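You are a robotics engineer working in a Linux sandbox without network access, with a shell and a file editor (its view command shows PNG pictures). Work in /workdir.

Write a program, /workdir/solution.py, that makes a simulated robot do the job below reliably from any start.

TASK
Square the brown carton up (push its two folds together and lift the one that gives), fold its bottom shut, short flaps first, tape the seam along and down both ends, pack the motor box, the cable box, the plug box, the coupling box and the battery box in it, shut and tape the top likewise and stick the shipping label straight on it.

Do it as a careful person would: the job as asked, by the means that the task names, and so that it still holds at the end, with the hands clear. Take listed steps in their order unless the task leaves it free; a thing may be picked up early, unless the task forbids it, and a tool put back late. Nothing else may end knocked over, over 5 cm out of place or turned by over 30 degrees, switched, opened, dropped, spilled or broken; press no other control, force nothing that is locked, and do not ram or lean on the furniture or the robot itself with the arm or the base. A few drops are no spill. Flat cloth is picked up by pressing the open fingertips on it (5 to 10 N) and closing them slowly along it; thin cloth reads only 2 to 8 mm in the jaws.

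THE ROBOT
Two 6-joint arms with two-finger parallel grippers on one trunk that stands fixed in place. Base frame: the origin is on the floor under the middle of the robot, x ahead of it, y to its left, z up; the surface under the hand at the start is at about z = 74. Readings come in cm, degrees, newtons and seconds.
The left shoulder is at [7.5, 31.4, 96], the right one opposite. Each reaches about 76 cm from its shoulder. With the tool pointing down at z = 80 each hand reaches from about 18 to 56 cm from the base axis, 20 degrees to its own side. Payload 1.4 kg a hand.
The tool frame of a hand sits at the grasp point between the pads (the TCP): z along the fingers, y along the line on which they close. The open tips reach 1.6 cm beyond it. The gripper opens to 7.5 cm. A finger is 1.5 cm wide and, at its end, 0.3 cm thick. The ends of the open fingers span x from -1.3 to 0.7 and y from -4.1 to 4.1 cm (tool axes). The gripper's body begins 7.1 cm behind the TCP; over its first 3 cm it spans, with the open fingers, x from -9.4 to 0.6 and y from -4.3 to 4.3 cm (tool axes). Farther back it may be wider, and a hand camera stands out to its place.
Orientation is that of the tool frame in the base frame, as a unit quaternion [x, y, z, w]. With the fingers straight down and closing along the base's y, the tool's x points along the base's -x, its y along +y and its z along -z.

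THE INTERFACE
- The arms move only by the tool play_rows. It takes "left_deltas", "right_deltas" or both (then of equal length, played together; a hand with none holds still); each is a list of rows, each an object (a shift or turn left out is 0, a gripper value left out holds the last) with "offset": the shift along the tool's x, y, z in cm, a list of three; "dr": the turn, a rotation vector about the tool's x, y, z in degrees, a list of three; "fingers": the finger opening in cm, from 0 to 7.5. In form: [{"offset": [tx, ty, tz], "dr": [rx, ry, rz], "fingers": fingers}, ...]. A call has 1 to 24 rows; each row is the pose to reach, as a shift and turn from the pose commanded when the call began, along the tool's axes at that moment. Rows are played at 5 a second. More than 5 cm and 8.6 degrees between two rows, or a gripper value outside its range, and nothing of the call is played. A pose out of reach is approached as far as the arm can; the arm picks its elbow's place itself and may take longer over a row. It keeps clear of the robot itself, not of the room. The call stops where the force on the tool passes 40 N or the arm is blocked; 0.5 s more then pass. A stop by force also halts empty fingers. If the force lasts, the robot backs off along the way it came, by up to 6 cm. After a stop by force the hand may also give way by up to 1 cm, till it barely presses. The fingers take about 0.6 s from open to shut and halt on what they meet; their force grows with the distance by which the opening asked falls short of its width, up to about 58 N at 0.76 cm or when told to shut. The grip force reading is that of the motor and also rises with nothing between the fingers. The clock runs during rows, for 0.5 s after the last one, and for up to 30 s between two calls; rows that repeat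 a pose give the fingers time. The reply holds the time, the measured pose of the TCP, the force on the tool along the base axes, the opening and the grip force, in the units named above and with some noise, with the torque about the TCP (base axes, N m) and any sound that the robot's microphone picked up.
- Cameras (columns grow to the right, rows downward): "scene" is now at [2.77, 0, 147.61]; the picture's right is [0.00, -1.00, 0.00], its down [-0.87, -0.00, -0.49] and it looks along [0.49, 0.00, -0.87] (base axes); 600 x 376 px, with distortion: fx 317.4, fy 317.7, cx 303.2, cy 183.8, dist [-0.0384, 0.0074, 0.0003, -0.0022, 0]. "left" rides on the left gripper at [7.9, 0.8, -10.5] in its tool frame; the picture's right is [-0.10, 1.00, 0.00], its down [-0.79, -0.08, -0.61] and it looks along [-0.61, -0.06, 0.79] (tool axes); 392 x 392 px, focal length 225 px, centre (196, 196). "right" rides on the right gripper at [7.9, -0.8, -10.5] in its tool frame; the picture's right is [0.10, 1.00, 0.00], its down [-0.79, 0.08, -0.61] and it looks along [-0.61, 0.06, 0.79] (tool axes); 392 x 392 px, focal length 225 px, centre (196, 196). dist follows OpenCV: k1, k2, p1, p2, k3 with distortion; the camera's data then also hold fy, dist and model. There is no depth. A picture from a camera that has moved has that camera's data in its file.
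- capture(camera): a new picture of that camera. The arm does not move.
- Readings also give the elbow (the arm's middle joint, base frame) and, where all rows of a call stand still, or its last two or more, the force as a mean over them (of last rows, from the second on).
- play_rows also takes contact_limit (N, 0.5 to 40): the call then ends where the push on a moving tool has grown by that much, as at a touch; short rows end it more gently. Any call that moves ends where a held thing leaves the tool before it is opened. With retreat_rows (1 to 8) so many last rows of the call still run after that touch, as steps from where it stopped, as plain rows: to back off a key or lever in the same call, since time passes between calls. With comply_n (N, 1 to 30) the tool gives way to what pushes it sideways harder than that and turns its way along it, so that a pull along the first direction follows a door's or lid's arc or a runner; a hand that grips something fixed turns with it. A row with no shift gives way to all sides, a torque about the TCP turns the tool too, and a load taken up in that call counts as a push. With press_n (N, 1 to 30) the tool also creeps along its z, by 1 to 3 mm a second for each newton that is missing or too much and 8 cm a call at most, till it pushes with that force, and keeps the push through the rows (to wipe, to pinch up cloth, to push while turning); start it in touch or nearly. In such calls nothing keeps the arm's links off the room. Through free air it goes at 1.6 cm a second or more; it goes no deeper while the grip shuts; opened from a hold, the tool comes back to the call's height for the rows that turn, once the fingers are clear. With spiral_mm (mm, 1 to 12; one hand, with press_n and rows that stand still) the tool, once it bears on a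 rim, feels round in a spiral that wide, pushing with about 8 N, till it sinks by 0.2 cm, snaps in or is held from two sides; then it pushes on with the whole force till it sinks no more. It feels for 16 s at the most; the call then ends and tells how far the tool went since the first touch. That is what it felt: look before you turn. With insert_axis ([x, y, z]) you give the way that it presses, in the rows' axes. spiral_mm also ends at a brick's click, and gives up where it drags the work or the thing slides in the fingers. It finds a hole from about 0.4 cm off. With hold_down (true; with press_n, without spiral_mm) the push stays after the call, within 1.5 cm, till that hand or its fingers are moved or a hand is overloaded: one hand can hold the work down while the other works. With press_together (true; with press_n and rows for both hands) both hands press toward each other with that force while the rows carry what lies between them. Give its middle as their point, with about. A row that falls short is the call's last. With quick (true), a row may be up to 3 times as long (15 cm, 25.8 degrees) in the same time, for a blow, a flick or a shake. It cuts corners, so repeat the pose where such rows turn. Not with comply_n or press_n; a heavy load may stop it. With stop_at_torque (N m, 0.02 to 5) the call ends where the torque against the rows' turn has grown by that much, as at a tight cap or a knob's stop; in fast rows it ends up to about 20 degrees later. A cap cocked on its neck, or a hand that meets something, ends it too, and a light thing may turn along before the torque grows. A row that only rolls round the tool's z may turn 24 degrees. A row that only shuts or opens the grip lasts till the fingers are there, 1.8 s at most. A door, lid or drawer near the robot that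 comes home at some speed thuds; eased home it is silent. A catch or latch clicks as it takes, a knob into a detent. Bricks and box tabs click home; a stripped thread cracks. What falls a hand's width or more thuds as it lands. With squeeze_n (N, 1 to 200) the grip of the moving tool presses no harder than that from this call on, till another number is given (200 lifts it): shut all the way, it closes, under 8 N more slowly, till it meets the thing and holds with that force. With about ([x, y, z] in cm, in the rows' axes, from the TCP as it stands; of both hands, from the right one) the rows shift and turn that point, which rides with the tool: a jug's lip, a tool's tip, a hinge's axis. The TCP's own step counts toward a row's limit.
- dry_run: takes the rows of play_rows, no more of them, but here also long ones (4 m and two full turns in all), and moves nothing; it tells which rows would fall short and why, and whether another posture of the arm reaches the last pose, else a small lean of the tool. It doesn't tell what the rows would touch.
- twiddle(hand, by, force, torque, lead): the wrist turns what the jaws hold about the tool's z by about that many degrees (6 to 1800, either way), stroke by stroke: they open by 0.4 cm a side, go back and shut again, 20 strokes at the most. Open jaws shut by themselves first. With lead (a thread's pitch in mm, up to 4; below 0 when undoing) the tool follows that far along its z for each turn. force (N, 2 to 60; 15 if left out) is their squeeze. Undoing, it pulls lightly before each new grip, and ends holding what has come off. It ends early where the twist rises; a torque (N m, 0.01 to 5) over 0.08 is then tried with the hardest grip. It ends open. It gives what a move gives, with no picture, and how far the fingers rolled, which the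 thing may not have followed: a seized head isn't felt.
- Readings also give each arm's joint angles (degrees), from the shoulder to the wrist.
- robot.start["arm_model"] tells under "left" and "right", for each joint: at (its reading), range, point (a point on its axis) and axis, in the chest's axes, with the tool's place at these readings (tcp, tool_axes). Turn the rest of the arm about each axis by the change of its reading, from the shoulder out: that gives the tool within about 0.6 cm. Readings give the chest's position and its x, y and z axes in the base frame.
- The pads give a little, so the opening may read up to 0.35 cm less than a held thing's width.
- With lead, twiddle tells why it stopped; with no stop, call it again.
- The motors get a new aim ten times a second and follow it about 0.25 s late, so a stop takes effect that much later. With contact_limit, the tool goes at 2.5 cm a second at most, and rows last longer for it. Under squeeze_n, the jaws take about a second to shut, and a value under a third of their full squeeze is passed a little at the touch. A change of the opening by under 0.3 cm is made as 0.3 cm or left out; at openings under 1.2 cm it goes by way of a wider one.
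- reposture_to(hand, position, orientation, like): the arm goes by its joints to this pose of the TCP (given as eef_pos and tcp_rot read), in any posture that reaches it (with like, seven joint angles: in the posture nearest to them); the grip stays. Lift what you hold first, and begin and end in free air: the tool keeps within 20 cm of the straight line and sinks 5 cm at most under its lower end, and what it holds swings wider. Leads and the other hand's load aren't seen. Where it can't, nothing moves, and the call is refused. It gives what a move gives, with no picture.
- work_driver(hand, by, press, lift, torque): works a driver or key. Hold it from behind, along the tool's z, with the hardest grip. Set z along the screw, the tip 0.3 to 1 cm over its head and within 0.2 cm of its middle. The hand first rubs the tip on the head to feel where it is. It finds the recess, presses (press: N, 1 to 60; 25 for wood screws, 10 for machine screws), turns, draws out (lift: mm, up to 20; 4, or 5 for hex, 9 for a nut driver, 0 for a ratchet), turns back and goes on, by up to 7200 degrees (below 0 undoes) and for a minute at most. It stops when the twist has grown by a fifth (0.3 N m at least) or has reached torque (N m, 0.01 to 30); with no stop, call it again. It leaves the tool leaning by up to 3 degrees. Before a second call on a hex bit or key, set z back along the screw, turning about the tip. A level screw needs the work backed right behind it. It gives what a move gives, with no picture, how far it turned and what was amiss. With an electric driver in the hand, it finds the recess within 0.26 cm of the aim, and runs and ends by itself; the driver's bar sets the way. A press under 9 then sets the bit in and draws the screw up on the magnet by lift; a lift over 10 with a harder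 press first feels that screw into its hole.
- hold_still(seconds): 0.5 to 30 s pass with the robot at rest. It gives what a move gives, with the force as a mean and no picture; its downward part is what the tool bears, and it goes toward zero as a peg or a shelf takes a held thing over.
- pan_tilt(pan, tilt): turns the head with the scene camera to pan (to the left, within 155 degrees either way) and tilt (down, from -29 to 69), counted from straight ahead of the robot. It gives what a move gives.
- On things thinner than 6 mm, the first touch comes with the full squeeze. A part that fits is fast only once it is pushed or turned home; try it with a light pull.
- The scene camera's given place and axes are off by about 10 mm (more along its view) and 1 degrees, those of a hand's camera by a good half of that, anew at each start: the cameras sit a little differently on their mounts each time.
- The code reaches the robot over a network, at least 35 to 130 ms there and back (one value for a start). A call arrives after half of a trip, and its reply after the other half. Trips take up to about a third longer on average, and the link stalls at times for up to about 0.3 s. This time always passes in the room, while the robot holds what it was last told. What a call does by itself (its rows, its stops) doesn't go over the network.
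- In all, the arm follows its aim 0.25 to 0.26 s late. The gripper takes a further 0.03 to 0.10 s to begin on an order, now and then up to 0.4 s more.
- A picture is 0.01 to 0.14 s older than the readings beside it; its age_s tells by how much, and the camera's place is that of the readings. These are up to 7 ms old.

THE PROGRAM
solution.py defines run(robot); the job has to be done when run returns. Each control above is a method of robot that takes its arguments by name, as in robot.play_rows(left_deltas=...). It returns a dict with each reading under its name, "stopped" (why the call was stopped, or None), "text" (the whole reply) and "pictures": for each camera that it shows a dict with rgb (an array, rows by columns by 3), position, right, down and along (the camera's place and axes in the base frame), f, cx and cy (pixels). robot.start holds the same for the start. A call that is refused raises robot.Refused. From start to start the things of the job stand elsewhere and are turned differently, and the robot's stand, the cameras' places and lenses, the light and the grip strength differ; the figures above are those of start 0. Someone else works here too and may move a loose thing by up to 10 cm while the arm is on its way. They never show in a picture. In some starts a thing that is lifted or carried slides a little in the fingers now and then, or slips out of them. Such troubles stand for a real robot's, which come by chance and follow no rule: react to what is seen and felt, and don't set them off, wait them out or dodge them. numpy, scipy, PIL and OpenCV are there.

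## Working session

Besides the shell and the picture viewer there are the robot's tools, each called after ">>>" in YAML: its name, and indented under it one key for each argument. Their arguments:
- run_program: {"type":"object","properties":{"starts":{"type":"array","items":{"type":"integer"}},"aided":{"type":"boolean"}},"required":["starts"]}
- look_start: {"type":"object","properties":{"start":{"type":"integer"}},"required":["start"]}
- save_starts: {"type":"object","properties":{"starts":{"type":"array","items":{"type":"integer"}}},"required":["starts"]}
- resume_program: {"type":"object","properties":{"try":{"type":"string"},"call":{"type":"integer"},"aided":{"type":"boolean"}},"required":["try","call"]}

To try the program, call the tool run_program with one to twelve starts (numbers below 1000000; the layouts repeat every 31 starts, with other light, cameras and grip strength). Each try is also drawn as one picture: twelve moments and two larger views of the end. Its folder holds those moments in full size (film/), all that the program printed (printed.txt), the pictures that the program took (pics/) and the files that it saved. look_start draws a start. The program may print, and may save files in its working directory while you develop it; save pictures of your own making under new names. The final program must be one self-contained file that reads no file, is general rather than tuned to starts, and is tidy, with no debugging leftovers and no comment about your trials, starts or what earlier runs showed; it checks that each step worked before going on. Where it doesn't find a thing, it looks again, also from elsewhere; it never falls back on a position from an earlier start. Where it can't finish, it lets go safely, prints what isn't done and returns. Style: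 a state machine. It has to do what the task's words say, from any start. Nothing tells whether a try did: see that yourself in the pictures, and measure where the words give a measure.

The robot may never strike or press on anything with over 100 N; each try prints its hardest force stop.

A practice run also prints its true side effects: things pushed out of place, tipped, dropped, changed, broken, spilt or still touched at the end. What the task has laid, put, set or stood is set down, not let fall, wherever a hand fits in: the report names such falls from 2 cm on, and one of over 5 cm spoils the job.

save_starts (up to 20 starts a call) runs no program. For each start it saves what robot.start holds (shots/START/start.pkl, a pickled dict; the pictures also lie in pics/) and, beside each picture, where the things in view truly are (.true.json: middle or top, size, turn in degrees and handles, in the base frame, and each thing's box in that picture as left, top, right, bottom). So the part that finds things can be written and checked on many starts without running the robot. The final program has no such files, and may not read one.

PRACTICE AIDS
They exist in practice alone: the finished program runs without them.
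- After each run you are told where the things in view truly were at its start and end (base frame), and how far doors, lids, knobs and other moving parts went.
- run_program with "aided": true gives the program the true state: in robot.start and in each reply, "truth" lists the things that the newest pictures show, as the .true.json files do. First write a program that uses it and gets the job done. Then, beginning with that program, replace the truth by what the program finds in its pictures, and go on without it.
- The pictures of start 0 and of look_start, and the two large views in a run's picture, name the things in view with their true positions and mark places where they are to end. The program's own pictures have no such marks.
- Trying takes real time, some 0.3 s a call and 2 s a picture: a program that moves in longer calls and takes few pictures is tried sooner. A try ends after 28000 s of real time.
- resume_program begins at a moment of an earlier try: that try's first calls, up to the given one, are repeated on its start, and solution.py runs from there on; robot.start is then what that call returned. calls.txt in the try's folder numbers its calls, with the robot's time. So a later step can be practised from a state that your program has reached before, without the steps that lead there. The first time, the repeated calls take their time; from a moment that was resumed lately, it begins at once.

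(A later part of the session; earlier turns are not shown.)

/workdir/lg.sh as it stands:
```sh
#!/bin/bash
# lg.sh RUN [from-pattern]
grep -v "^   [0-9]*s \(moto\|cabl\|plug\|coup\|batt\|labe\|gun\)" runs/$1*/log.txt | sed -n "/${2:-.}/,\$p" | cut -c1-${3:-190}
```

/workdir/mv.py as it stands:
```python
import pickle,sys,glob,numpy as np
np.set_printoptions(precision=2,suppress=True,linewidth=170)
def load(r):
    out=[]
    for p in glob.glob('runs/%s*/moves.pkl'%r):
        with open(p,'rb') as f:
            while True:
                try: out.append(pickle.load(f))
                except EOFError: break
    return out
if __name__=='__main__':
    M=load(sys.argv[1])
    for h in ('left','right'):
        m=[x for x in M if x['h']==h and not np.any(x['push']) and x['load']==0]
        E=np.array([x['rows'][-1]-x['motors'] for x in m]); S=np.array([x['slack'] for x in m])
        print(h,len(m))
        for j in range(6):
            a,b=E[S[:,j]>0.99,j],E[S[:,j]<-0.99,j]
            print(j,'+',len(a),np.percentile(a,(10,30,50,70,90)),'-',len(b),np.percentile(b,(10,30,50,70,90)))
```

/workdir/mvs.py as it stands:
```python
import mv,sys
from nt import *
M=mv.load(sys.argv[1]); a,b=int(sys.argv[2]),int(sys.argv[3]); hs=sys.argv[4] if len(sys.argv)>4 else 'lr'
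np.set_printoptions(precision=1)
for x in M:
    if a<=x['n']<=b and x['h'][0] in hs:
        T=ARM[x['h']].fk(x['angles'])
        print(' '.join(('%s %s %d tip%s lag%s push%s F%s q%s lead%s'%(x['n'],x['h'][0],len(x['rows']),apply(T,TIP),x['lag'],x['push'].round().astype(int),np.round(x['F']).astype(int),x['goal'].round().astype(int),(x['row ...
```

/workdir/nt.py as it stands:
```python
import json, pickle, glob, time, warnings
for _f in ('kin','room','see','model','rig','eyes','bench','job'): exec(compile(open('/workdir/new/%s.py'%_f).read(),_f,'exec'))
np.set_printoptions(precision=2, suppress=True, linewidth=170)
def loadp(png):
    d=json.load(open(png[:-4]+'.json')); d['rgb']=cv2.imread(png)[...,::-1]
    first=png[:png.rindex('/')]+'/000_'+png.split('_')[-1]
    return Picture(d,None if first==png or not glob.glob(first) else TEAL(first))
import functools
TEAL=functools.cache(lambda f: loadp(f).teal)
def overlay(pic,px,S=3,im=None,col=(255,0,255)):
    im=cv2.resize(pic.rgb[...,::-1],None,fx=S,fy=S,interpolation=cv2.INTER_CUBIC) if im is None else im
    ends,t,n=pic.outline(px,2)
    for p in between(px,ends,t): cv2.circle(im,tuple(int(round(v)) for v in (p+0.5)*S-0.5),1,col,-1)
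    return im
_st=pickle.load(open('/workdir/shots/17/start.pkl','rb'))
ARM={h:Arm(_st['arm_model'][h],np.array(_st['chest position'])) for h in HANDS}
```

>>> run_program:
  starts: [127,128,143,142,138,124,109,102]

```text
start 127: the program ran to its end; ended at 1292 s after 654 calls; force stops 0; side effects: none; picture: runs/149_start127/film.png
truly, at the start (base frame, cm): brown carton middle [42.8, 0.9, 74.2], turned -64.0 degrees; motor box middle [40.8, 30.3, 76.1], turned -101.0 degrees; brown carton inside top [38.8, -1.0, 82.8], turned -64.0 degrees; cable box middle [62.9, 32.6, 75.8], turned -74.0 degrees; plug box middle [30.2, 24.2, 75.6], turned -97.0 degrees; coupling box middle [72.7, -1.3, 76.0], turned 117.0 degrees; battery box middle [64.2, 14.8, 75.3], turned -124.0 degrees; shipping label middle [73.6, -37.1, 81.5], turned -55.0 degrees; brown carton front bottom flap middle [34.3, -3.2, 74.2], turned to 0.0 degrees (shut 90.0, open 0.0); brown carton back bottom flap middle [41.8, -18.5, 75.2], turned to 0.0 degrees (shut 90.0, open 0.0); brown carton left bottom flap middle [33.2, 0.1, 74.9], turned to 0.0 degrees (shut 90.0, open 0.0); brown carton left wall middle [41.2, 4.1, 74.9], turned to 2.0 degrees (shut 90.0, open 0.0); brown carton back wall middle [50.2, -14.4, 75.2], turned to 178.0 degrees (shut 90.0, open 0.0); brown carton left top flap middle [49.3, 8.0, 74.9], turned to 0.0 degrees (shut 90.0, open 0.0); brown carton front top flap middle [51.2, 5.0, 74.2], turned to 0.0 degrees (shut 90.0, open 0.0); brown carton back top flap middle [58.7, -10.2, 75.2], turned to 0.0 degrees (shut 90.0, open 0.0)
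truly, at the end (base frame, cm): brown carton middle [52.2, -5.1, 79.2], turned -158.0 degrees; shipping label middle [49.5, -0.8, 84.5], turned -69.0 degrees; red tape gun middle [45.8, -42.8, 76.9], turned 5.0 degrees
truly, parts that move: brown carton front bottom flap turns from 90 (shut) to 0 (open) degrees: 0 at the start, 0 to 90.3 on the way, 90 at the end; brown carton back bottom flap turns from 90 (shut) to 0 (open) degrees: 0 at the start, 0 to 90.3 on the way, 90 at the end; brown carton left bottom flap turns from 90 (shut) to 0 (open) degrees: 0 at the start, -0.3 to 155.1 on the way, 89.7 at the end; brown carton left wall turns from 90 (shut) to 0 (open) degrees: 2 at the start, 2 to 135 on the way, 87.7 at the end; brown carton back wall turns from 90 (shut) to 0 (open) degrees: 178 at the start, 45 to 178 on the way, 92.3 at the end; brown carton left top flap turns from 90 (shut) to 0 (open) degrees: 0 at the start, -5.8 to 124.3 on the way, 89.9 at the end; brown carton front top flap turns from 90 (shut) to 0 (open) degrees: 0 at the start, -0.5 to 90.3 on the way, 90.1 at the end; brown carton back top flap turns from 90 (shut) to 0 (open) degrees: 0 at the start, 0 to 90.3 on the way, 90.1 at the end
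1/1 calibrate; 57/107 survey; 61/111 stage_gun; 80/139 clear; 96/163 clear; 117/195 clear; 124/208 clear; 135/230 clear; 158/269 clear; 161/274 slide; 168/290 clear; 171/296 square; Could not square the carton up: its folds do not give.
187/328 square; 200/361 turn_over; 216/399 bottom_short; 218/401 true_up; 237/438 bottom_short; 248/466 bottom_long; 272/524 tape_bottom; 326/645 turn_upright; 347/699 pack; 372/738 pack; 399/785 pack; 423/828 pack; 447/869 pack; 469/908 top_short; 487/943 top_long; 509/989 tape_top; 582/1145 label; 624/1232 rub_label; 638/1268 return_gun; The carton is packed, taped and labelled.

start 128: the program ran to its end; ended at 1410 s after 772 calls; force stops 0; side effects: none; picture: runs/149_start128/film.png
truly, at the start (base frame, cm): motor box middle [52.5, 30.9, 76.1], turned -37.0 degrees; brown carton inside top [44.6, -3.7, 82.8], turned -104.0 degrees; cable box middle [71.6, 4.0, 75.8], turned 166.0 degrees; plug box middle [71.5, 19.3, 75.6], turned -166.0 degrees; coupling box middle [43.9, 15.3, 76.0], turned -162.0 degrees; battery box middle [60.0, 20.5, 75.3], turned -16.0 degrees; shipping label middle [78.3, -35.9, 81.5], turned -92.0 degrees; brown carton back bottom flap middle [35.5, -18.9, 75.2], turned to 0.0 degrees (shut 90.0, open 0.0); brown carton front bottom flap middle [39.8, -2.4, 74.2], turned to 0.0 degrees (shut 90.0, open 0.0); brown carton left bottom flap middle [41.0, 0.9, 74.9], turned to 0.0 degrees (shut 90.0, open 0.0); brown carton back wall middle [44.6, -21.2, 75.2], turned to 178.0 degrees (shut 90.0, open 0.0); brown carton left wall middle [49.7, -1.4, 74.9], turned to 2.0 degrees (shut 90.0, open 0.0); brown carton back top flap middle [53.7, -23.6, 75.2], turned to 0.0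 degrees (shut 90.0, open 0.0); brown carton front top flap middle [58.0, -7.1, 74.2], turned to 0.0 degrees (shut 90.0, open 0.0); brown carton left top flap middle [58.5, -3.6, 74.9], turned to 0.0 degrees (shut 90.0, open 0.0)
truly, at the end (base frame, cm): brown carton middle [51.6, -5.4, 79.2], turned -158.0 degrees; shipping label middle [49.2, -1.6, 84.5], turned -70.0 degrees; red tape gun middle [50.1, -43.9, 76.9], turned 0.0 degrees
truly, parts that move: brown carton back bottom flap turns from 90 (shut) to 0 (open) degrees: 0 at the start, -1.9 to 90.3 on the way, 90 at the end; brown carton front bottom flap turns from 90 (shut) to 0 (open) degrees: 0 at the start, -1.6 to 90.4 on the way, 90 at the end; brown carton left bottom flap turns from 90 (shut) to 0 (open) degrees: 0 at the start, 0 to 160.9 on the way, 89.7 at the end; brown carton back wall turns from 90 (shut) to 0 (open) degrees: 178 at the start, 45 to 178 on the way, 91.7 at the end; brown carton left wall turns from 90 (shut) to 0 (open) degrees: 2 at the start, 2 to 135 on the way, 88.3 at the end; brown carton back top flap turns from 90 (shut) to 0 (open) degrees: 0 at the start, 0 to 90.3 on the way, 90 at the end; brown carton front top flap turns from 90 (shut) to 0 (open) degrees: 0 at the start, 0 to 90.3 on the way, 90.2 at the end; brown carton left top flap turns from 90 (shut) to 0 (open) degrees: 0 at the start, -1.6 to 128.2 on the way, 89.9 at the end
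1/1 calibrate; 57/100 survey; 61/103 stage_gun; 87/137 clear; 106/166 clear; 125/193 clear; 144/222 clear; 152/240 clear; 176/276 clear; Could not make room for the carton: the cable is no longer where it was.
193/305 clear; 204/322 clear; 208/332 slide; 218/350 clear; 221/355 square; 239/393 turn_over; 254/429 bottom_short; 310/534 bottom_long; 348/617 tape_bottom; 404/736 turn_upright; 424/788 pack; 453/830 pack; 478/866 pack; 505/908 pack; 526/945 pack; 553/988 pack; 581/1030 top_short; 599/1065 top_long; 621/1109 tape_top; 691/1259 label; 734/1344 rub_label; 751/1382 return_gun; The carton is packed, taped and labelled.

start 143: the program ran to its end; ended at 1180 s after 656 calls; force stops 0; side effects: none; picture: runs/149_start143/film.png
truly, at the start (base frame, cm): motor box middle [31.7, 36.4, 76.1], turned 72.0 degrees; brown carton inside top [39.7, 6.2, 82.8], turned -90.0 degrees; cable box middle [50.4, 37.9, 75.8], turned 0.0 degrees; plug box middle [66.1, 8.4, 75.6], turned -172.0 degrees; coupling box middle [56.5, 24.6, 76.0], turned -72.0 degrees; battery box middle [64.4, 30.5, 75.3], turned -82.0 degrees; shipping label middle [72.1, -34.6, 81.5], turned -55.0 degrees; brown carton back bottom flap middle [34.7, -10.7, 75.2], turned to 0.0 degrees (shut 90.0, open 0.0); brown carton front bottom flap middle [34.8, 6.2, 74.2], turned to 0.0 degrees (shut 90.0, open 0.0); brown carton left bottom flap middle [35.2, 9.8, 74.9], turned to 0.0 degrees (shut 90.0, open 0.0); brown carton back wall middle [44.1, -10.8, 75.2], turned to 178.0 degrees (shut 90.0, open 0.0); brown carton left wall middle [44.2, 9.7, 74.9], turned to 2.0 degrees (shut 90.0, open 0.0); brown carton back top flap middle [53.5, -10.9, 75.2], turned to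 0.0 degrees (shut 90.0, open 0.0); brown carton front top flap middle [53.6, 6.1, 74.2], turned to 0.0 degrees (shut 90.0, open 0.0); brown carton left top flap middle [53.2, 9.7, 74.9], turned to 0.0 degrees (shut 90.0, open 0.0)
truly, at the end (base frame, cm): brown carton middle [51.7, -5.2, 79.2], turned -158.0 degrees; shipping label middle [49.8, -0.6, 84.5], turned -68.0 degrees; red tape gun middle [44.9, -40.3, 76.9], turned -3.0 degrees
truly, parts that move: brown carton back bottom flap turns from 90 (shut) to 0 (open) degrees: 0 at the start, 0 to 90.3 on the way, 90 at the end; brown carton front bottom flap turns from 90 (shut) to 0 (open) degrees: 0 at the start, 0 to 90.3 on the way, 90 at the end; brown carton left bottom flap turns from 90 (shut) to 0 (open) degrees: 0 at the start, 0 to 152.5 on the way, 89.7 at the end; brown carton back wall turns from 90 (shut) to 0 (open) degrees: 178 at the start, 45 to 178 on the way, 89.4 at the end; brown carton left wall turns from 90 (shut) to 0 (open) degrees: 2 at the start, 2 to 135 on the way, 90.6 at the end; brown carton back top flap turns from 90 (shut) to 0 (open) degrees: 0 at the start, 0 to 90.3 on the way, 90.1 at the end; brown carton front top flap turns from 90 (shut) to 0 (open) degrees: 0 at the start, 0 to 90.3 on the way, 90.1 at the end; brown carton left top flap turns from 90 (shut) to 0 (open) degrees: 0 at the start, -0.8 to 121.6 on the way, 89.9 at the end
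1/1 calibrate; 58/103 survey; 62/107 stage_gun; 83/136 clear; 103/161 clear; 124/193 clear; 127/197 slide; 135/211 clear; 138/216 square; 152/250 turn_over; 167/286 bottom_short; 179/311 bottom_long; 220/397 tape_bottom; 276/513 turn_upright; 296/564 pack; 322/601 pack;    !! call 334 stopped: stopped in row 7 (left hand): the held thing left the tool; the commanded pose is now the measured one
Could not pack the boxes: a move was cut short (stopped in row 7 (left hand): the held thing left the tool; the commanded pose is now the measured one).
348/634 pack; 375/673 pack; Could not pack the boxes: the plug is no longer where it was.
390/692 pack; 414/726 pack; 436/763 pack; 464/806 top_short; 483/842 top_long; 505/886 tape_top; 581/1036 label; 619/1116 rub_label; 636/1152 return_gun; The carton is packed, taped and labelled.

start 142: the program ran to its end; ended at 1324 s after 712 calls; force stops 0; side effects: none; picture: runs/149_start142/film.png
truly, at the start (base frame, cm): motor box middle [53.1, 29.3, 76.1], turned -9.0 degrees; brown carton inside top [45.0, 10.2, 82.8], turned -78.0 degrees; cable box middle [37.4, 37.7, 75.8], turned -29.0 degrees; plug box middle [66.4, 28.6, 75.6], turned -153.0 degrees; coupling box middle [49.6, 47.4, 76.0], turned 116.0 degrees; battery box middle [72.5, 11.2, 75.3], turned -177.0 degrees; shipping label middle [76.5, -23.4, 81.5], turned -94.0 degrees; brown carton back bottom flap middle [43.7, -7.4, 75.2], turned to 0.0 degrees (shut 90.0, open 0.0); brown carton left bottom flap middle [39.8, 12.7, 74.9], turned to 0.0 degrees (shut 90.0, open 0.0); brown carton front bottom flap middle [40.2, 9.2, 74.2], turned to 0.0 degrees (shut 90.0, open 0.0); brown carton right bottom flap middle [44.8,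 -10.8, 74.5], turned to -0.0 degrees (shut 90.0, open 0.0); brown carton left wall middle [48.6, 14.6, 74.9], turned to 2.0 degrees (shut 90.0, open 0.0); brown carton back wall middle [52.8, -5.5, 75.2], turned to 178.0 degrees (shut 90.0, open 0.0); brown carton left top flap middle [57.4, 16.4, 74.9], turned to 0.0 degrees (shut 90.0, open 0.0); brown carton front top flap middle [58.5, 13.1, 74.2], turned to 0.0 degrees (shut 90.0, open 0.0); red tape gun middle [45.5, -30.7, 76.9], turned 31.0 degrees
truly, at the end (base frame, cm): brown carton middle [51.6, -5.0, 79.2], turned -155.0 degrees; shipping label middle [49.1, -0.2, 84.5], turned -67.0 degrees; red tape gun middle [45.6, -30.7, 76.9], turned 31.0 degrees
truly, parts that move: brown carton back bottom flap turns from 90 (shut) to 0 (open) degrees: 0 at the start, 0 to 90.4 on the way, 90 at the end; brown carton left bottom flap turns from 90 (shut) to 0 (open) degrees: 0 at the start, 0 to 155.8 on the way, 89.7 at the end; brown carton front bottom flap turns from 90 (shut) to 0 (open) degrees: 0 at the start, 0 to 90.5 on the way, 90 at the end; brown carton right bottom flap turns from 90 (shut) to 0 (open) degrees: -0 at the start, -0 to 159.5 on the way, 89.7 at the end; brown carton left wall turns from 90 (shut) to 0 (open) degrees: 2 at the start, 2 to 135 on the way, 90.7 at the end; brown carton back wall turns from 90 (shut) to 0 (open) degrees: 178 at the start, 45 to 178 on the way, 89.3 at the end; brown carton left top flap turns from 90 (shut) to 0 (open) degrees: 0 at the start, -1.8 to 118.2 on the way, 89.9 at the end; brown carton front top flap turns from 90 (shut) to 0 (open) degrees: 0 at the start, -0.3 to 90.3 on the way, 90.1 at the end
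1/2 calibrate; 56/99 survey; 60/104 stage_gun;    !! call 71 stopped: stopped in row 5 (right hand): the held thing left the tool; the commanded pose is now the measured one
Could not lay the tape gun ready: a move was cut short (stopped in row 5 (right hand): the held thing left the tool; the commanded pose is now the measured one).
85/135 stage_gun; 104/163 clear; Could not make room for the carton: the motor is no longer where it was.
116/179 clear; 141/212 clear; 167/246 clear; 178/266 clear; 203/306 clear; 206/311 slide; 213/328 clear; 216/333 square; 233/370 turn_over; 251/410 bottom_short; 262/435 bottom_long; 295/514 tape_bottom; 357/642 turn_upright; 378/696 pack; 401/732 pack; 431/780 pack; 468/847 pack; 496/892 pack; 521/935 top_short; 542/974 top_long; 563/1018 tape_top; 636/1173 label; 679/1262 rub_label; 693/1296 return_gun; The carton is packed, taped and labelled.

start 138: the program ran to its end; ended at 1130 s after 599 calls; force stops 0; side effects: battery box was let fall 4 cm into its place; picture: runs/149_start138/film.png
truly, at the start (base frame, cm): brown carton middle [44.0, 8.5, 74.2], turned -90.0 degrees; motor box middle [33.0, 41.0, 76.1], turned 28.0 degrees; brown carton inside top [39.5, 8.5, 82.8], turned -90.0 degrees; cable box middle [51.2, 40.8, 75.8], turned 23.0 degrees; plug box middle [66.5, 15.9, 75.6], turned -107.0 degrees; coupling box middle [63.8, 25.2, 76.0], turned 169.0 degrees; battery box middle [40.3, 31.1, 75.3], turned 9.0 degrees; shipping label middle [69.5, -33.0, 81.5], turned -90.0 degrees; brown carton back bottom flap middle [34.6, -8.5, 75.2], turned to 0.0 degrees (shut 90.0, open 0.0); brown carton front bottom flap middle [34.6, 8.5, 74.2], turned to 0.0 degrees (shut 90.0, open 0.0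); brown carton left bottom flap middle [35.0, 12.0, 74.9], turned to 0.0 degrees (shut 90.0, open 0.0); brown carton back wall middle [44.0, -8.5, 75.2], turned to 178.0 degrees (shut 90.0, open 0.0); brown carton left wall middle [44.0, 12.0, 74.9], turned to 2.0 degrees (shut 90.0, open 0.0); brown carton back top flap middle [53.4, -8.5, 75.2], turned to 0.0 degrees (shut 90.0, open 0.0); brown carton front top flap middle [53.4, 8.5, 74.2], turned to 0.0 degrees (shut 90.0, open 0.0); brown carton left top flap middle [53.0, 12.0, 74.9], turned to 0.0 degrees (shut 90.0, open 0.0)
truly, at the end (base frame, cm): brown carton middle [40.7, -9.6, 79.2], turned 149.0 degrees; motor box middle [44.4, 3.0, 76.8], turned -33.0 degrees; cable box middle [44.0, -4.6, 79.8], turned -120.0 degrees; plug box middle [53.1, -1.8, 76.3], turned 148.0 degrees; battery box middle [51.8, -10.9, 76.0], turned 60.0 degrees; shipping label middle [69.5, -33.0, 81.5], turned -90.0 degrees; red tape gun middle [45.5, -52.6, 76.9], turned 35.0 degrees
truly, parts that move: brown carton back bottom flap turns from 90 (shut) to 0 (open) degrees: 0 at the start, -1.5 to 90.3 on the way, 90 at the end; brown carton front bottom flap turns from 90 (shut) to 0 (open) degrees: 0 at the start, -1.5 to 90.3 on the way, 89.9 at the end; brown carton left bottom flap turns from 90 (shut) to 0 (open) degrees: 0 at the start, 0 to 161.6 on the way, 89.7 at the end; brown carton back wall turns from 90 (shut) to 0 (open) degrees: 178 at the start, 45 to 178 on the way, 90.1 at the end; brown carton left wall turns from 90 (shut) to 0 (open) degrees: 2 at the start, 2 to 135 on the way, 89.9 at the end; brown carton back top flap turns from 90 (shut) to 0 (open) degrees: 0 at the start, 0 to 90.3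 on the way, 50.7 at the end; brown carton front top flap turns from 90 (shut) to 0 (open) degrees: 0 at the start, 0 to 70.4 on the way, 40.6 at the end; brown carton left top flap turns from 90 (shut) to 0 (open) degrees: 0 at the start, -12.9 to 120.6 on the way, 87.3 at the end
1/1 calibrate; 58/108 survey; 65/116 stage_gun; 85/149 clear; 87/152 slide; 99/171 clear; 109/190 clear; 130/224 clear;    !! call 141 stopped: stopped in row 4 (left hand): the held thing left the tool; the commanded pose is now the measured one
Could not make room for the carton: a move was cut short (stopped in row 4 (left hand): the held thing left the tool; the commanded pose is now the measured one).
155/262 clear; 157/264 square; 173/300 turn_over; 188/336 bottom_short; 198/360 bottom_long; 232/439 tape_bottom; 289/562 turn_upright; 310/614 pack; Could not pack the boxes: the motor is no longer where it was.
321/625 pack; 340/657 pack; 367/702 pack; 402/766 pack; 426/805 pack; 444/841 top_short; 462/878 top_long; 483/921 tape_top; Could not tape the top: the flaps do not lie flat.
540/1028 tape_top; Could not tape the top: the flaps do not lie flat.
599/1130 tape_top;

start 124: the program ran to its end; ended at 1330 s after 743 calls; force stops 0; side effects: none; picture: runs/149_start124/film.png
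truly, at the start (base frame, cm): brown carton middle [35.4, 5.1, 74.2], turned -76.0 degrees; motor box middle [27.3, 29.6, 76.1], turned 139.0 degrees; brown carton inside top [31.1, 4.0, 82.8], turned -76.0 degrees; cable box middle [40.1, 25.1, 75.8], turned -92.0 degrees; plug box middle [61.6, 6.8, 75.6], turned 144.0 degrees; coupling box middle [52.8, 30.6, 76.0], turned -119.0 degrees; battery box middle [55.6, 18.6, 75.3], turned 78.0 degrees; shipping label middle [74.9, -43.0, 81.5], turned -65.0 degrees; brown carton back bottom flap middle [30.5, -13.7, 75.2], turned to 0.0 degrees (shut 90.0, open 0.0); brown carton front bottom flap middle [26.3, 2.8, 74.2], turned to 0.0 degrees (shut 90.0, open 0.0); brown carton left bottom flap middle [25.8, 6.3, 74.9], turned to 0.0 degrees (shut 90.0, open 0.0); brown carton left wall middle [34.5, 8.5, 74.9], turned to 2.0 degrees (shut 90.0, open 0.0); brown carton left top flap middle [43.3, 10.7, 74.9], turned to 0.0 degrees (shut 90.0, open 0.0); brown carton back wall middle [39.6, -11.4, 75.2], turned to 178.0 degrees (shut 90.0, open 0.0); brown carton front top flap middle [44.5, 7.4, 74.2], turned to 0.0 degrees (shut 90.0, open 0.0); brown carton back top flap middle [48.7, -9.0, 75.2], turned to 0.0 degrees (shut 90.0, open 0.0)
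truly, at the end (base frame, cm): brown carton middle [52.0, -5.3, 79.2], turned -157.0 degrees; shipping label middle [49.4, -0.8, 84.5], turned -67.0 degrees; red tape gun middle [50.1, -42.6, 76.9], turned 31.0 degrees
truly, parts that move: brown carton back bottom flap turns from 90 (shut) to 0 (open) degrees: 0 at the start, 0 to 90.3 on the way, 90 at the end; brown carton front bottom flap turns from 90 (shut) to 0 (open) degrees: 0 at the start, 0 to 90.3 on the way, 90 at the end; brown carton left bottom flap turns from 90 (shut) to 0 (open) degrees: 0 at the start, 0 to 154 on the way, 89.7 at the end; brown carton left wall turns from 90 (shut) to 0 (open) degrees: 2 at the start, 2 to 135 on the way, 90.6 at the end; brown carton left top flap turns from 90 (shut) to 0 (open) degrees: 0 at the start, 0 to 121.7 on the way, 89.9 at the end; brown carton back wall turns from 90 (shut) to 0 (open) degrees: 178 at the start, 45 to 178 on the way, 89.3 at the end; brown carton front top flap turns from 90 (shut) to 0 (open) degrees: 0 at the start, 0 to 90.3 on the way, 90.1 at the end; brown carton back top flap turns from 90 (shut) to 0 (open) degrees: 0 at the start, -0.7 to 90.3 on the way, 90.1 at the end
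1/2 calibrate; 56/96 survey; 60/100 stage_gun; 79/127 clear; 95/151 clear; 117/182 clear; 141/214 clear; 161/244 clear; Could not make room for the carton: the plug is no longer where it was.
176/266 clear; 201/298 clear; 204/303 slide; 211/317 clear; 214/323 square; 227/356 turn_over; 247/407 bottom_short; 258/432 bottom_long; 298/517 tape_bottom; 354/635 turn_upright; 378/692 pack;    !! call 386 stopped: stopped in row 6 (left hand): the held thing left the tool; the commanded pose is now the measured one
Could not pack the boxes: a move was cut short (stopped in row 6 (left hand): the held thing left the tool; the commanded pose is now the measured one).
400/716 pack; 422/750 pack; 439/775 pack; 470/820 pack; 492/857 pack; 522/902 pack; 553/950 top_short; 571/984 top_long; 594/1030 tape_top; 664/1178 label; 707/1266 rub_label; 724/1303 return_gun; The carton is packed, taped and labelled.

start 109: the program ran to its end; ended at 1369 s after 751 calls; force stops 0; side effects: none; picture: runs/149_start109/film.png
truly, at the start (base frame, cm): brown carton middle [41.7, -6.8, 74.2], turned -87.0 degrees; motor box middle [31.0, 13.9, 76.1], turned -120.0 degrees; brown carton inside top [37.2, -7.0, 82.8], turned -87.0 degrees; cable box middle [55.3, 35.9, 75.8], turned -81.0 degrees; plug box middle [68.0, 14.2, 75.6], turned -25.0 degrees; coupling box middle [38.8, 26.5, 76.0], turned 49.0 degrees; battery box middle [71.6, 4.3, 75.3], turned 24.0 degrees; brown carton back bottom flap middle [33.1, -24.2, 75.2], turned to 0.0 degrees (shut 90.0, open 0.0); brown carton front bottom flap middle [32.3, -7.2, 74.2], turned to 0.0 degrees (shut 90.0, open 0.0); brown carton left bottom flap middle [32.5, -3.7, 74.9], turned to 0.0 degrees (shut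 90.0, open 0.0); brown carton back wall middle [42.4, -23.8, 75.2], turned to 178.0 degrees (shut 90.0, open 0.0); brown carton left wall middle [41.5, -3.3, 74.9], turned to 2.0 degrees (shut 90.0, open 0.0); brown carton back top flap middle [51.8, -23.3, 75.2], turned to 0.0 degrees (shut 90.0, open 0.0); brown carton front top flap middle [51.0, -6.4, 74.2], turned to 0.0 degrees (shut 90.0, open 0.0); brown carton left top flap middle [50.5, -2.9, 74.9], turned to 0.0 degrees (shut 90.0, open 0.0); red tape gun middle [48.3, -42.4, 76.9], turned 14.0 degrees
truly, at the end (base frame, cm): brown carton middle [51.1, -5.3, 79.2], turned -156.0 degrees; shipping label middle [48.6, -1.4, 84.5], turned -67.0 degrees; red tape gun middle [48.5, -42.3, 76.9], turned 14.0 degrees
truly, parts that move: brown carton back bottom flap turns from 90 (shut) to 0 (open) degrees: 0 at the start, 0 to 90.4 on the way, 90 at the end; brown carton front bottom flap turns from 90 (shut) to 0 (open) degrees: 0 at the start, 0 to 90.4 on the way, 90 at the end; brown carton left bottom flap turns from 90 (shut) to 0 (open) degrees: 0 at the start, -0.2 to 157.3 on the way, 89.7 at the end; brown carton back wall turns from 90 (shut) to 0 (open) degrees: 178 at the start, 45 to 178 on the way, 89.7 at the end; brown carton left wall turns from 90 (shut) to 0 (open) degrees: 2 at the start, 2 to 135 on the way, 90.3 at the end; brown carton back top flap turns from 90 (shut) to 0 (open) degrees: 0 at the start, 0 to 90.3 on the way, 90 at the end; brown carton front top flap turns from 90 (shut) to 0 (open) degrees: 0 at the start, -0.3 to 90.3 on the way, 90.1 at the end; brown carton left top flap turns from 90 (shut) to 0 (open) degrees: 0 at the start, 0 to 124.2 on the way, 89.9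 at the end
1/1 calibrate; 57/101 survey; 61/105 stage_gun; 81/134 clear; Could not make room for the carton: the fingers have missed the motor.
97/155 clear; 114/181 clear; 134/214 clear; 147/238 clear; 169/273 clear; 172/280 slide; 178/293 clear; 181/298 square; 196/333 turn_over; 216/373 bottom_short; 218/375 true_up; 234/407 bottom_short; 247/437 bottom_long; 285/521 tape_bottom; 342/640 turn_upright; 362/691 pack; Could not pack the boxes: the motor has slid in the fingers.
398/740 pack; 421/776 pack; 446/819 pack; 472/855 pack; 495/892 pack; 525/935 pack; 551/978 top_short; 572/1015 top_long; 595/1060 tape_top; 675/1217 label; 716/1307 rub_label; 733/1344 return_gun; The carton is packed, taped and labelled.

start 102: the program ran to its end; ended at 1227 s after 630 calls; force stops 0; side effects: none; picture: runs/149_start102/film.png
truly, at the start (base frame, cm): motor box middle [27.6, 24.0, 76.1], turned 82.0 degrees; brown carton inside top [34.3, -4.3, 82.8], turned -119.0 degrees; cable box middle [55.2, 19.6, 75.8], turned 166.0 degrees; plug box middle [48.9, 30.2, 75.6], turned 75.0 degrees; coupling box middle [21.8, 11.8, 76.0], turned -151.0 degrees; battery box middle [59.1, 7.3, 75.3], turned 163.0 degrees; shipping label middle [61.0, -43.6, 81.5], turned -56.0 degrees; brown carton left bottom flap middle [32.0, 1.0, 74.9], turned to 0.0 degrees (shut 90.0, open 0.0); brown carton back wall middle [29.8, -21.3, 75.2], turned to 178.0 degrees (shut 90.0, open 0.0); brown carton front bottom flap middle [30.0, -1.9, 74.2], turned to 0.0 degrees (shut 90.0, open 0.0); brown carton back bottom flap middle [21.7, -16.7, 75.2], turned to 0.0 degrees (shut 90.0, open 0.0); brown carton left wall middle [39.9, -3.5, 74.9], turned to 2.0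 degrees (shut 90.0, open 0.0); brown carton back top flap middle [38.0, -25.9, 75.2], turned to 0.0 degrees (shut 90.0, open 0.0); brown carton front top flap middle [46.3, -11.1, 74.2], turned to 0.0 degrees (shut 90.0, open 0.0); brown carton left top flap middle [47.7, -7.9, 74.9], turned to 0.0 degrees (shut 90.0, open 0.0); red tape gun middle [36.1, -48.9, 76.9], turned 14.0 degrees
truly, at the end (base frame, cm): brown carton middle [51.4, -5.1, 79.2], turned -157.0 degrees; shipping label middle [49.6, -0.2, 84.5], turned -67.0 degrees; red tape gun middle [36.3, -48.9, 76.9], turned 14.0 degrees; label feeder middle [63.1, -42.1, 77.7], turned -56.0 degrees
truly, parts that move: brown carton left bottom flap turns from 90 (shut) to 0 (open) degrees: 0 at the start, 0 to 158.2 on the way, 89.7 at the end; brown carton back wall turns from 90 (shut) to 0 (open) degrees: 178 at the start, 45 to 178 on the way, 89 at the end; brown carton front bottom flap turns from 90 (shut) to 0 (open) degrees: 0 at the start, 0 to 90.3 on the way, 90 at the end; brown carton back bottom flap turns from 90 (shut) to 0 (open) degrees: 0 at the start, 0 to 90.3 on the way, 90 at the end; brown carton left wall turns from 90 (shut) to 0 (open) degrees: 2 at the start, 2 to 135 on the way, 91 at the end; brown carton back top flap turns from 90 (shut) to 0 (open) degrees: 0 at the start, 0 to 90.3 on the way, 90.1 at the end; brown carton front top flap turns from 90 (shut) to 0 (open) degrees: 0 at the start, 0 to 90.3 on the way, 90.1 at the end; brown carton left top flap turns from 90 (shut) to 0 (open) degrees: 0 at the start, 0 to 117.5 on the way, 89.9 at the end
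1/1 calibrate; 57/99 survey; 61/103 stage_gun; 81/132 clear; 97/158 clear; 114/184 clear; 134/214 clear; 154/245 clear; 157/250 slide; 165/270 clear; 168/276 square; 185/313 turn_over; 200/350 bottom_short; 210/374 bottom_long; 246/455 tape_bottom; 305/583 turn_upright; 325/636 pack; 345/669 pack; 367/708 pack; 406/777 pack; 427/813 pack; 447/849 top_short; 467/887 top_long; 490/932 tape_top; 558/1080 label; 599/1166 rub_label; 613/1201 return_gun; The carton is packed, taped and labelled.
```

```bash
cd /workdir; wc -l /tmp/syn.txt; grep -E "FAIL|LOOP|Error|\(m" /tmp/syn.txt | cut -c1-220
```

```text
117 /tmp/syn.txt
109 175s cpu 5  | mot cab cou hook-bat(6) bat hook-plu(6) hook-plu(2)   FAIL clear: the plug box cannot be got at
123 4s cpu 0  |   FAIL stage_gun: the gun cannot be got at
143 182s cpu 7  | mot cou plu hook-bat(10) bat  /  / mot   FAIL pack: the cable box cannot be got at
146 221s cpu 5 pack(m3 c2.6 a34.0) | plu  /  / mot cab plu cou bat  
148 4s cpu 0  |   FAIL stage_gun: the gun cannot be got at
149 312s cpu 8 clear(m3 c3.2 a41.0) | plu cou bat hook-cab(12) cab  /  / mot cab plu cou bat  
156 72s cpu 3  | bat hook-plu(6)   FAIL clear: the plug box cannot be got at
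157 3s cpu 0  |   FAIL stage_gun: the gun cannot be got at
159 4s cpu 0  |   FAIL stage_gun: the gun cannot be got at
178 176s cpu 5  | mot cab cou cou bat hook-plu(12) hook-plu(6)   FAIL clear: the plug box cannot be got at
201 161s cpu 6  | mot cou plu hook-bat(4) bat hook-cab(6)   FAIL clear: the cable box cannot be got at
206 120s cpu 4  | mot cab bat hook-plu(6)   FAIL clear: the plug box cannot be got at
212 4s cpu 0  |   FAIL stage_gun: the gun cannot be got at
```

```bash
cd /workdir && ./lg.sh 149_start138 "turn_upright" 200 | head -60; python3 mvs.py 149_start138 340 402 l | cut -c1-150; ls runs/149_start138/pics | grep png | awk -F_ '$1>335 && $1<470' | tr '\n' ' '
```

```text
[289 t=562] turn_upright cpu37
   292s carton [ 46  -3 -28  91  88  91  91  90]  q0.87
   309s carton [ 42   1 -33  90   2   0   1   2]  q0.92
[310 t=614] pack cpu39
   311s carton [ 42   1 -33  90   2   0   1   2]  q0.91
   313H moto(32 44 28) q0.78
Could not pack the boxes: the motor is no longer where it was.
[321 t=625] pack cpu40
   322s carton [ 42   1 -33  90   2   0   1   2]  q0.92
   324H moto(35 47 28) q0.99
   333 held motor [0.1 0.1 0.5] [-0.1 -1.6 -0.5] q0.73
[340 t=657] pack cpu41
   342s carton [ 42   1 -33  90   2   0   1   2]  q0.91
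   344H cabl(51 41 23) q0.97
   355 held cable [-0.6  0.1 -0.4] [-0.   2.2  0.9] q0.75
[367 t=702] pack cpu43
   369s carton [ 41   0 -38  90   2   0   1   0]  q0.91
   385s carton [ 41   0 -34  90   2   0   1   0]  q0.92
   387H plug(46 51 29) q0.93
   395 held plug [ 0.3  0.1 -0.1] [-0.4  2.  -0.1] q0.72
[402 t=766] pack cpu46
   404s carton [ 41   0 -34  90   2   0   1   0]  q0.92
   406H coup(56 29 5) q0.95
   416 held coupling [0.1 0.1 0. ] [0.3 3.6 0.4] q0.94
[426 t=805] pack cpu47
   428s carton [ 41   0 -34  90   2   0   1   0]  q0.92
   430H batt(40 31 -79) q0.94
   437 held battery [-0.1  0.1 -0.1] [ 0.3 -3.7 -0.5] q0.50
[444 t=841] top_short cpu49
   446s carton [ 42   0 -34  90   2  -2   1   0]  q0.91
   461s carton [ 42   0 -34  90   0  69   1  69]  q0.93
[462 t=878] top_long cpu51
   463s carton [ 42   0 -34  90   0  70   1  69]  q0.93
[483 t=921] tape_top cpu53
   485s carton [ 42   0 -35  90  41  90  51  90]  q0.97
   486s carton [ 42   0 -35  90  41  90  51  90]  q0.97
   499s carton [ 44  -2 -32  91  41  90  51  90]  q0.96
   501H gun(46 -52 35) q0.90
   517 held gun [ 0.4 -0.1  0.6] [-0.1 -2.1  0.5] q0.97
Could not tape the top: the flaps do not lie flat.
[540 t=1028] tape_top cpu57
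   541s carton [ 44  -2 -32  91  41  90  51  90]  q0.96
   542 taped [-1.  1. -1. -3. -6. 23. 18. -1.  0. -0.  1.]
   543s carton [ 44  -2 -32  91  41  90  51  90]  q0.96
   544s carton [ 44  -2 -32  91  41  90  51  90]  q0.96
   561s carton [ 45  -2 -31  91  41  90  51  90]  q0.96
   563H gun(46 -53 35) q0.89
   576 held gun [-0.1 -0.   0.5] [ 0.  -0.4  0.6] q0.92
Could not tape the top: the flaps do not lie flat.
[599 t=1130] tape_top cpu62
341 l 19 tip[23.7 51.1 93.7] lag[0. 0.1 -0. ] push[0 0 0] F[5 4 2] q[-50 0 110 60 90 0] lead[-1 -1 1 -1 -1 -1]
343 l 12 tip[52.8 41.7 82. ] lag[0. -0.2 -0. ] push[0 0 0] F[-13 -3 0] q[-15 62 43 71 91 9] lead[0 2 -1 1 1 1]
345 l 3 tip[53.3 42.1 78. ] lag[-0.1 -0.1 -0.4] push[0 0 0] F[-4 -2 1] q[-15 66 44 66 91 8] lead[0 1 0 -2 0 -1]
346 l 2 tip[53.7 42.2 77.9] lag[0.3 0. -0.5] push[0 0 0] F[14 4 -1] q[-15 66 44 66 91 8] lead[0 -3 1 -1 0 0]
347 l 2 tip[53.2 42. 78.4] lag[-0.1 -0.2 0. ] push[0 0 0] F[2 0 -2] q[-15 66 44 66 91 8] lead[0 -2 0 1 0 0]
348 l 4 tip[53.4 42.1 74.4] lag[-0.2 -0.2 -0.2] push[0 0 0] F[-4 -1 2] q[-15 69 45 61 91 8] lead[0 2 0 -1 0 0]
349 l 6 tip[53.2 42.1 73.7] lag[-0.4 -0.2 -0.9] push[0 0 0] F[0 1 2] q[-15 69 45 61 91 8] lead[0 1 0 0 0 0]
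350 l 6 tip[53.4 42.1 79.5] lag[-0. -0.2 -0.1] push[0 0 0] F[1 0 -5] q[-15 66 41 69 91 8] lead[0 -3 -1 1 0 0]
351 l 19 tip[41.2 -0.5 98.1] lag[-0.2 0.2 -0.3] push[0 0 0] F[2 -1 2] q[37 35 55 69 81 4] lead[1 0 1 -1 1 -1]
352 l 2 tip[41.4 -0.5 97.9] lag[0. 0.2 -0.5] push[0 0 0] F[9 -6 2] q[37 35 55 69 81 4] lead[1 -2 0 -1 1 0]
353 l 2 tip[41.4 -0.7 98.3] lag[-0. 0. -0.1] push[0 0 0] F[2 0 -4] q[37 35 55 69 81 4] lead[0 -2 -2 -1 1 1]
356 l 16 tip[37.3 -2. 81.3] lag[-0.3 0.1 0.3] push[0 0 0] F[9 -5 0] q[39 47 74 51 76 9] lead[0 -3 2 -2 1 1]
357 l 2 tip[37.7 -2.3 81.3] lag[0.1 -0.1 0.3] push[0 0 0] F[9 -6 0] q[39 47 74 51 76 9] lead[0 -2 1 -2 0 1]
358 l 2 tip[37.6 -2.3 81.3] lag[0. -0.1 0.2] push[0 0 0] F[2 0 2] q[39 47 74 51 76 9] lead[0 1 1 0 0 -1]
359 l 4 tip[37.8 -2.5 77.7] lag[0.2 -0.3 0.4] push[0 0 0] F[2 -1 2] q[39 50 78 44 76 9] lead[0 1 1 -1 0 -1]
360 l 2 tip[37.8 -2.5 77.3] lag[0.2 -0.3 -0.1] push[0 0 0] F[2 -1 2] q[39 50 78 44 76 9] lead[0 1 1 0 0 -1]
361 l 2 tip[37.7 -2.4 77.2] lag[0.1 -0.3 -0.1] push[0 0 0] F[-6 6 1] q[39 50 78 44 76 9] lead[0 1 -1 2 0 -1]
362 l 2 tip[37.7 -2.4 77.2] lag[0.1 -0.3 -0.1] push[0 0 0] F[-4 3 1] q[39 50 78 44 76 9] lead[0 2 -1 2 0 -1]
363 l 3 tip[37.7 -2.5 76.4] lag[0.1 -0.3 0.3] push[0 0 0] F[5 -3 5] q[39 52 78 42 76 9] lead[0 2 2 -1 0 -1]
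364 l 1 tip[37.7 -2.5 76.4] lag[0.1 -0.3 0.4] push[0 0 -1] F[2 -1 7] q[39 52 78 42 76 9] lead[0 2 2 -1 1 -1]
365 l 3 tip[37.8 -2.6 76.3] lag[0.2 -0.4 0.3] push[0 0 -1] F[2 -2 6] q[39 52 78 42 76 9] lead[0 2 2 0 1 -1]
366 l 16 tip[40.9 -0.5 97.9] lag[0.2 0.1 -0. ] push[0 0 0] F[5 -3 1] q[35 35 57 69 76 5] lead[0 -2 0 -1 1 0]
368 l 19 tip[23.7 51.1 93.8] lag[0. 0.1 0. ] push[0 0 0] F[5 2 3] q[-50 0 110 60 90 0] lead[-1 -1 1 -1 1 -1]
370 l 21 tip[47.3 9.9 84.1] lag[0.2 0.1 0. ] push[0 0 0] F[1 1 3] q[ 9 31 118 -12 36 -25] lead[1 1 1 -1 -1 -1]
375 l 3 tip[46.1 8.6 81. ] lag[-0.1 0. -0. ] push[0 0 0] F[2 1 3] q[11 35 122 -21 37 -22] lead[1 1 1 -2 1 1]
378 l 10 tip[45. 6.9 80.9] lag[-0.7 -0.5 -0.5] push[-6 -8 3] F[2 9 -5] q[13 34 124 -25 39 -19] lead[3 -1 0 1 -7 3]
380 l 7 tip[45.7 6.7 80.9] lag[-1.1 -0.6 -0.1] push[-6 -9 0] F[0 13 5] q[13 35 123 -28 42 -16] lead[4 2 0 1 -6 2]
382 l 7 tip[49.2 10.6 81.1] lag[0.2 0.1 0.1] push[0 0 0] F[-6 0 3] q[ 8 37 117 -20 38 -22] lead[-1 1 -1 2 -2 -1]
384 l 21 tip[23.8 51.1 93.8] lag[0.2 0. 0. ] push[0 0 0] F[0 -2 -4] q[-50 0 110 60 90 0] lead[-1 -1 -1 1 1 0]
386 l 8 tip[41. 47.9 80.5] lag[-0.1 -0.2 -0. ] push[0 0 0] F[-1 1 3] q[-26 18 128 1 93 4] lead[0 1 1 -2 1 1]
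388 l 4 tip[43.6 50.1 77.4] lag[0.1 -0. 0.1] push[0 0 0] F[-6 -4 2] q[-28 28 121 -3 90 0] lead[-1 1 -1 -1 -1 -1]
389 l 4 tip[45.3 51. 74.1] lag[-0. -0.1 -0.1] push[0 0 0] F[-5 -3 3] q[-28 37 117 -7 90 0] lead[-1 1 -1 -1 -1 -1]
390 l 6 tip[45.7 51.2 74.3] lag[0.3 0.1 0.2] push[0 0 0] F[-4 -3 3] q[-28 37 117 -7 90 0] lead[0 1 -1 -1 -1 -1]
391 l 6 tip[44.8 50.7 79.1] lag[0.5 0. 0.2] push[0 0 0] F[7 2 -3] q[-28 28 118 1 90 0] lead[-1 -2 1 1 -1 0]
392 l 18 tip[44.9 -1.6 98. ] lag[-0. -0.2 0.2] push[0 0 0] F[-8 9 -6] q[45 40 49 67 107 1] lead[0 1 -1 1 2 1]
393 l 2 tip[44.8 -1.3 97.9] lag[-0.1 0.1 -0. ] push[0 0 0] F[2 -2 3] q[45 40 49 67 107 1] lead[0 1 1 0 1 0]
396 l 15 tip[49.4 -0.8 81.2] lag[-0.1 0.1 -0.1] push[0 0 0] F[0 -1 2] q[43 43 87 15 111 -5] lead[0 1 1 -2 0 -1]
397 l 4 tip[49.6 -1. 77.7] lag[0.1 -0.1 0.1] push[0 0 0] F[0 -2 2] q[43 48 89 9 111 -5] lead[-1 1 1 -2 -1 -1]
398 l 3 tip[49.8 -1.2 76.7] lag[0.2 -0.3 0.3] push[0 0 0] F[-1 -2 3] q[43 49 90 7 111 -5] lead[-1 1 1 -2 -1 -1]
399 l 1 tip[49.5 -1.1 76.1] lag[-0. -0.2 -0.3] push[0 0 -1] F[0 -1 2] q[43 49 90 7 111 -5] lead[-1 1 1 0 -1 0]
400 l 3 tip[49.5 -1.1 76.1] lag[-0. -0.2 -0.3] push[0 0 -1] F[0 0 3] q[43 49 90 7 111 -5] lead[-1 1 1 0 -1 0]
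401 l 16 tip[45.3 -1.9 98.2] lag[0.2 -0.3 0.2] push[0 0 0] F[-8 8 -5] q[45 39 53 63 106 1] lead[0 2 -2 2 1 1]
344_scene.png 346_scene.png 348_left.png 357_scene.png 359_left.png 367_scene.png 368_left.png 377_scene.png 379_left.png 389_scene.png 390_left.png 404_scene.png 409_scene.png 420_scene.png 422_left.png 429_scene.png 430_left.png 439_scene.png 441_left.png 450_scene.png 451_left.png 463_scene.png 465_left.png 
```

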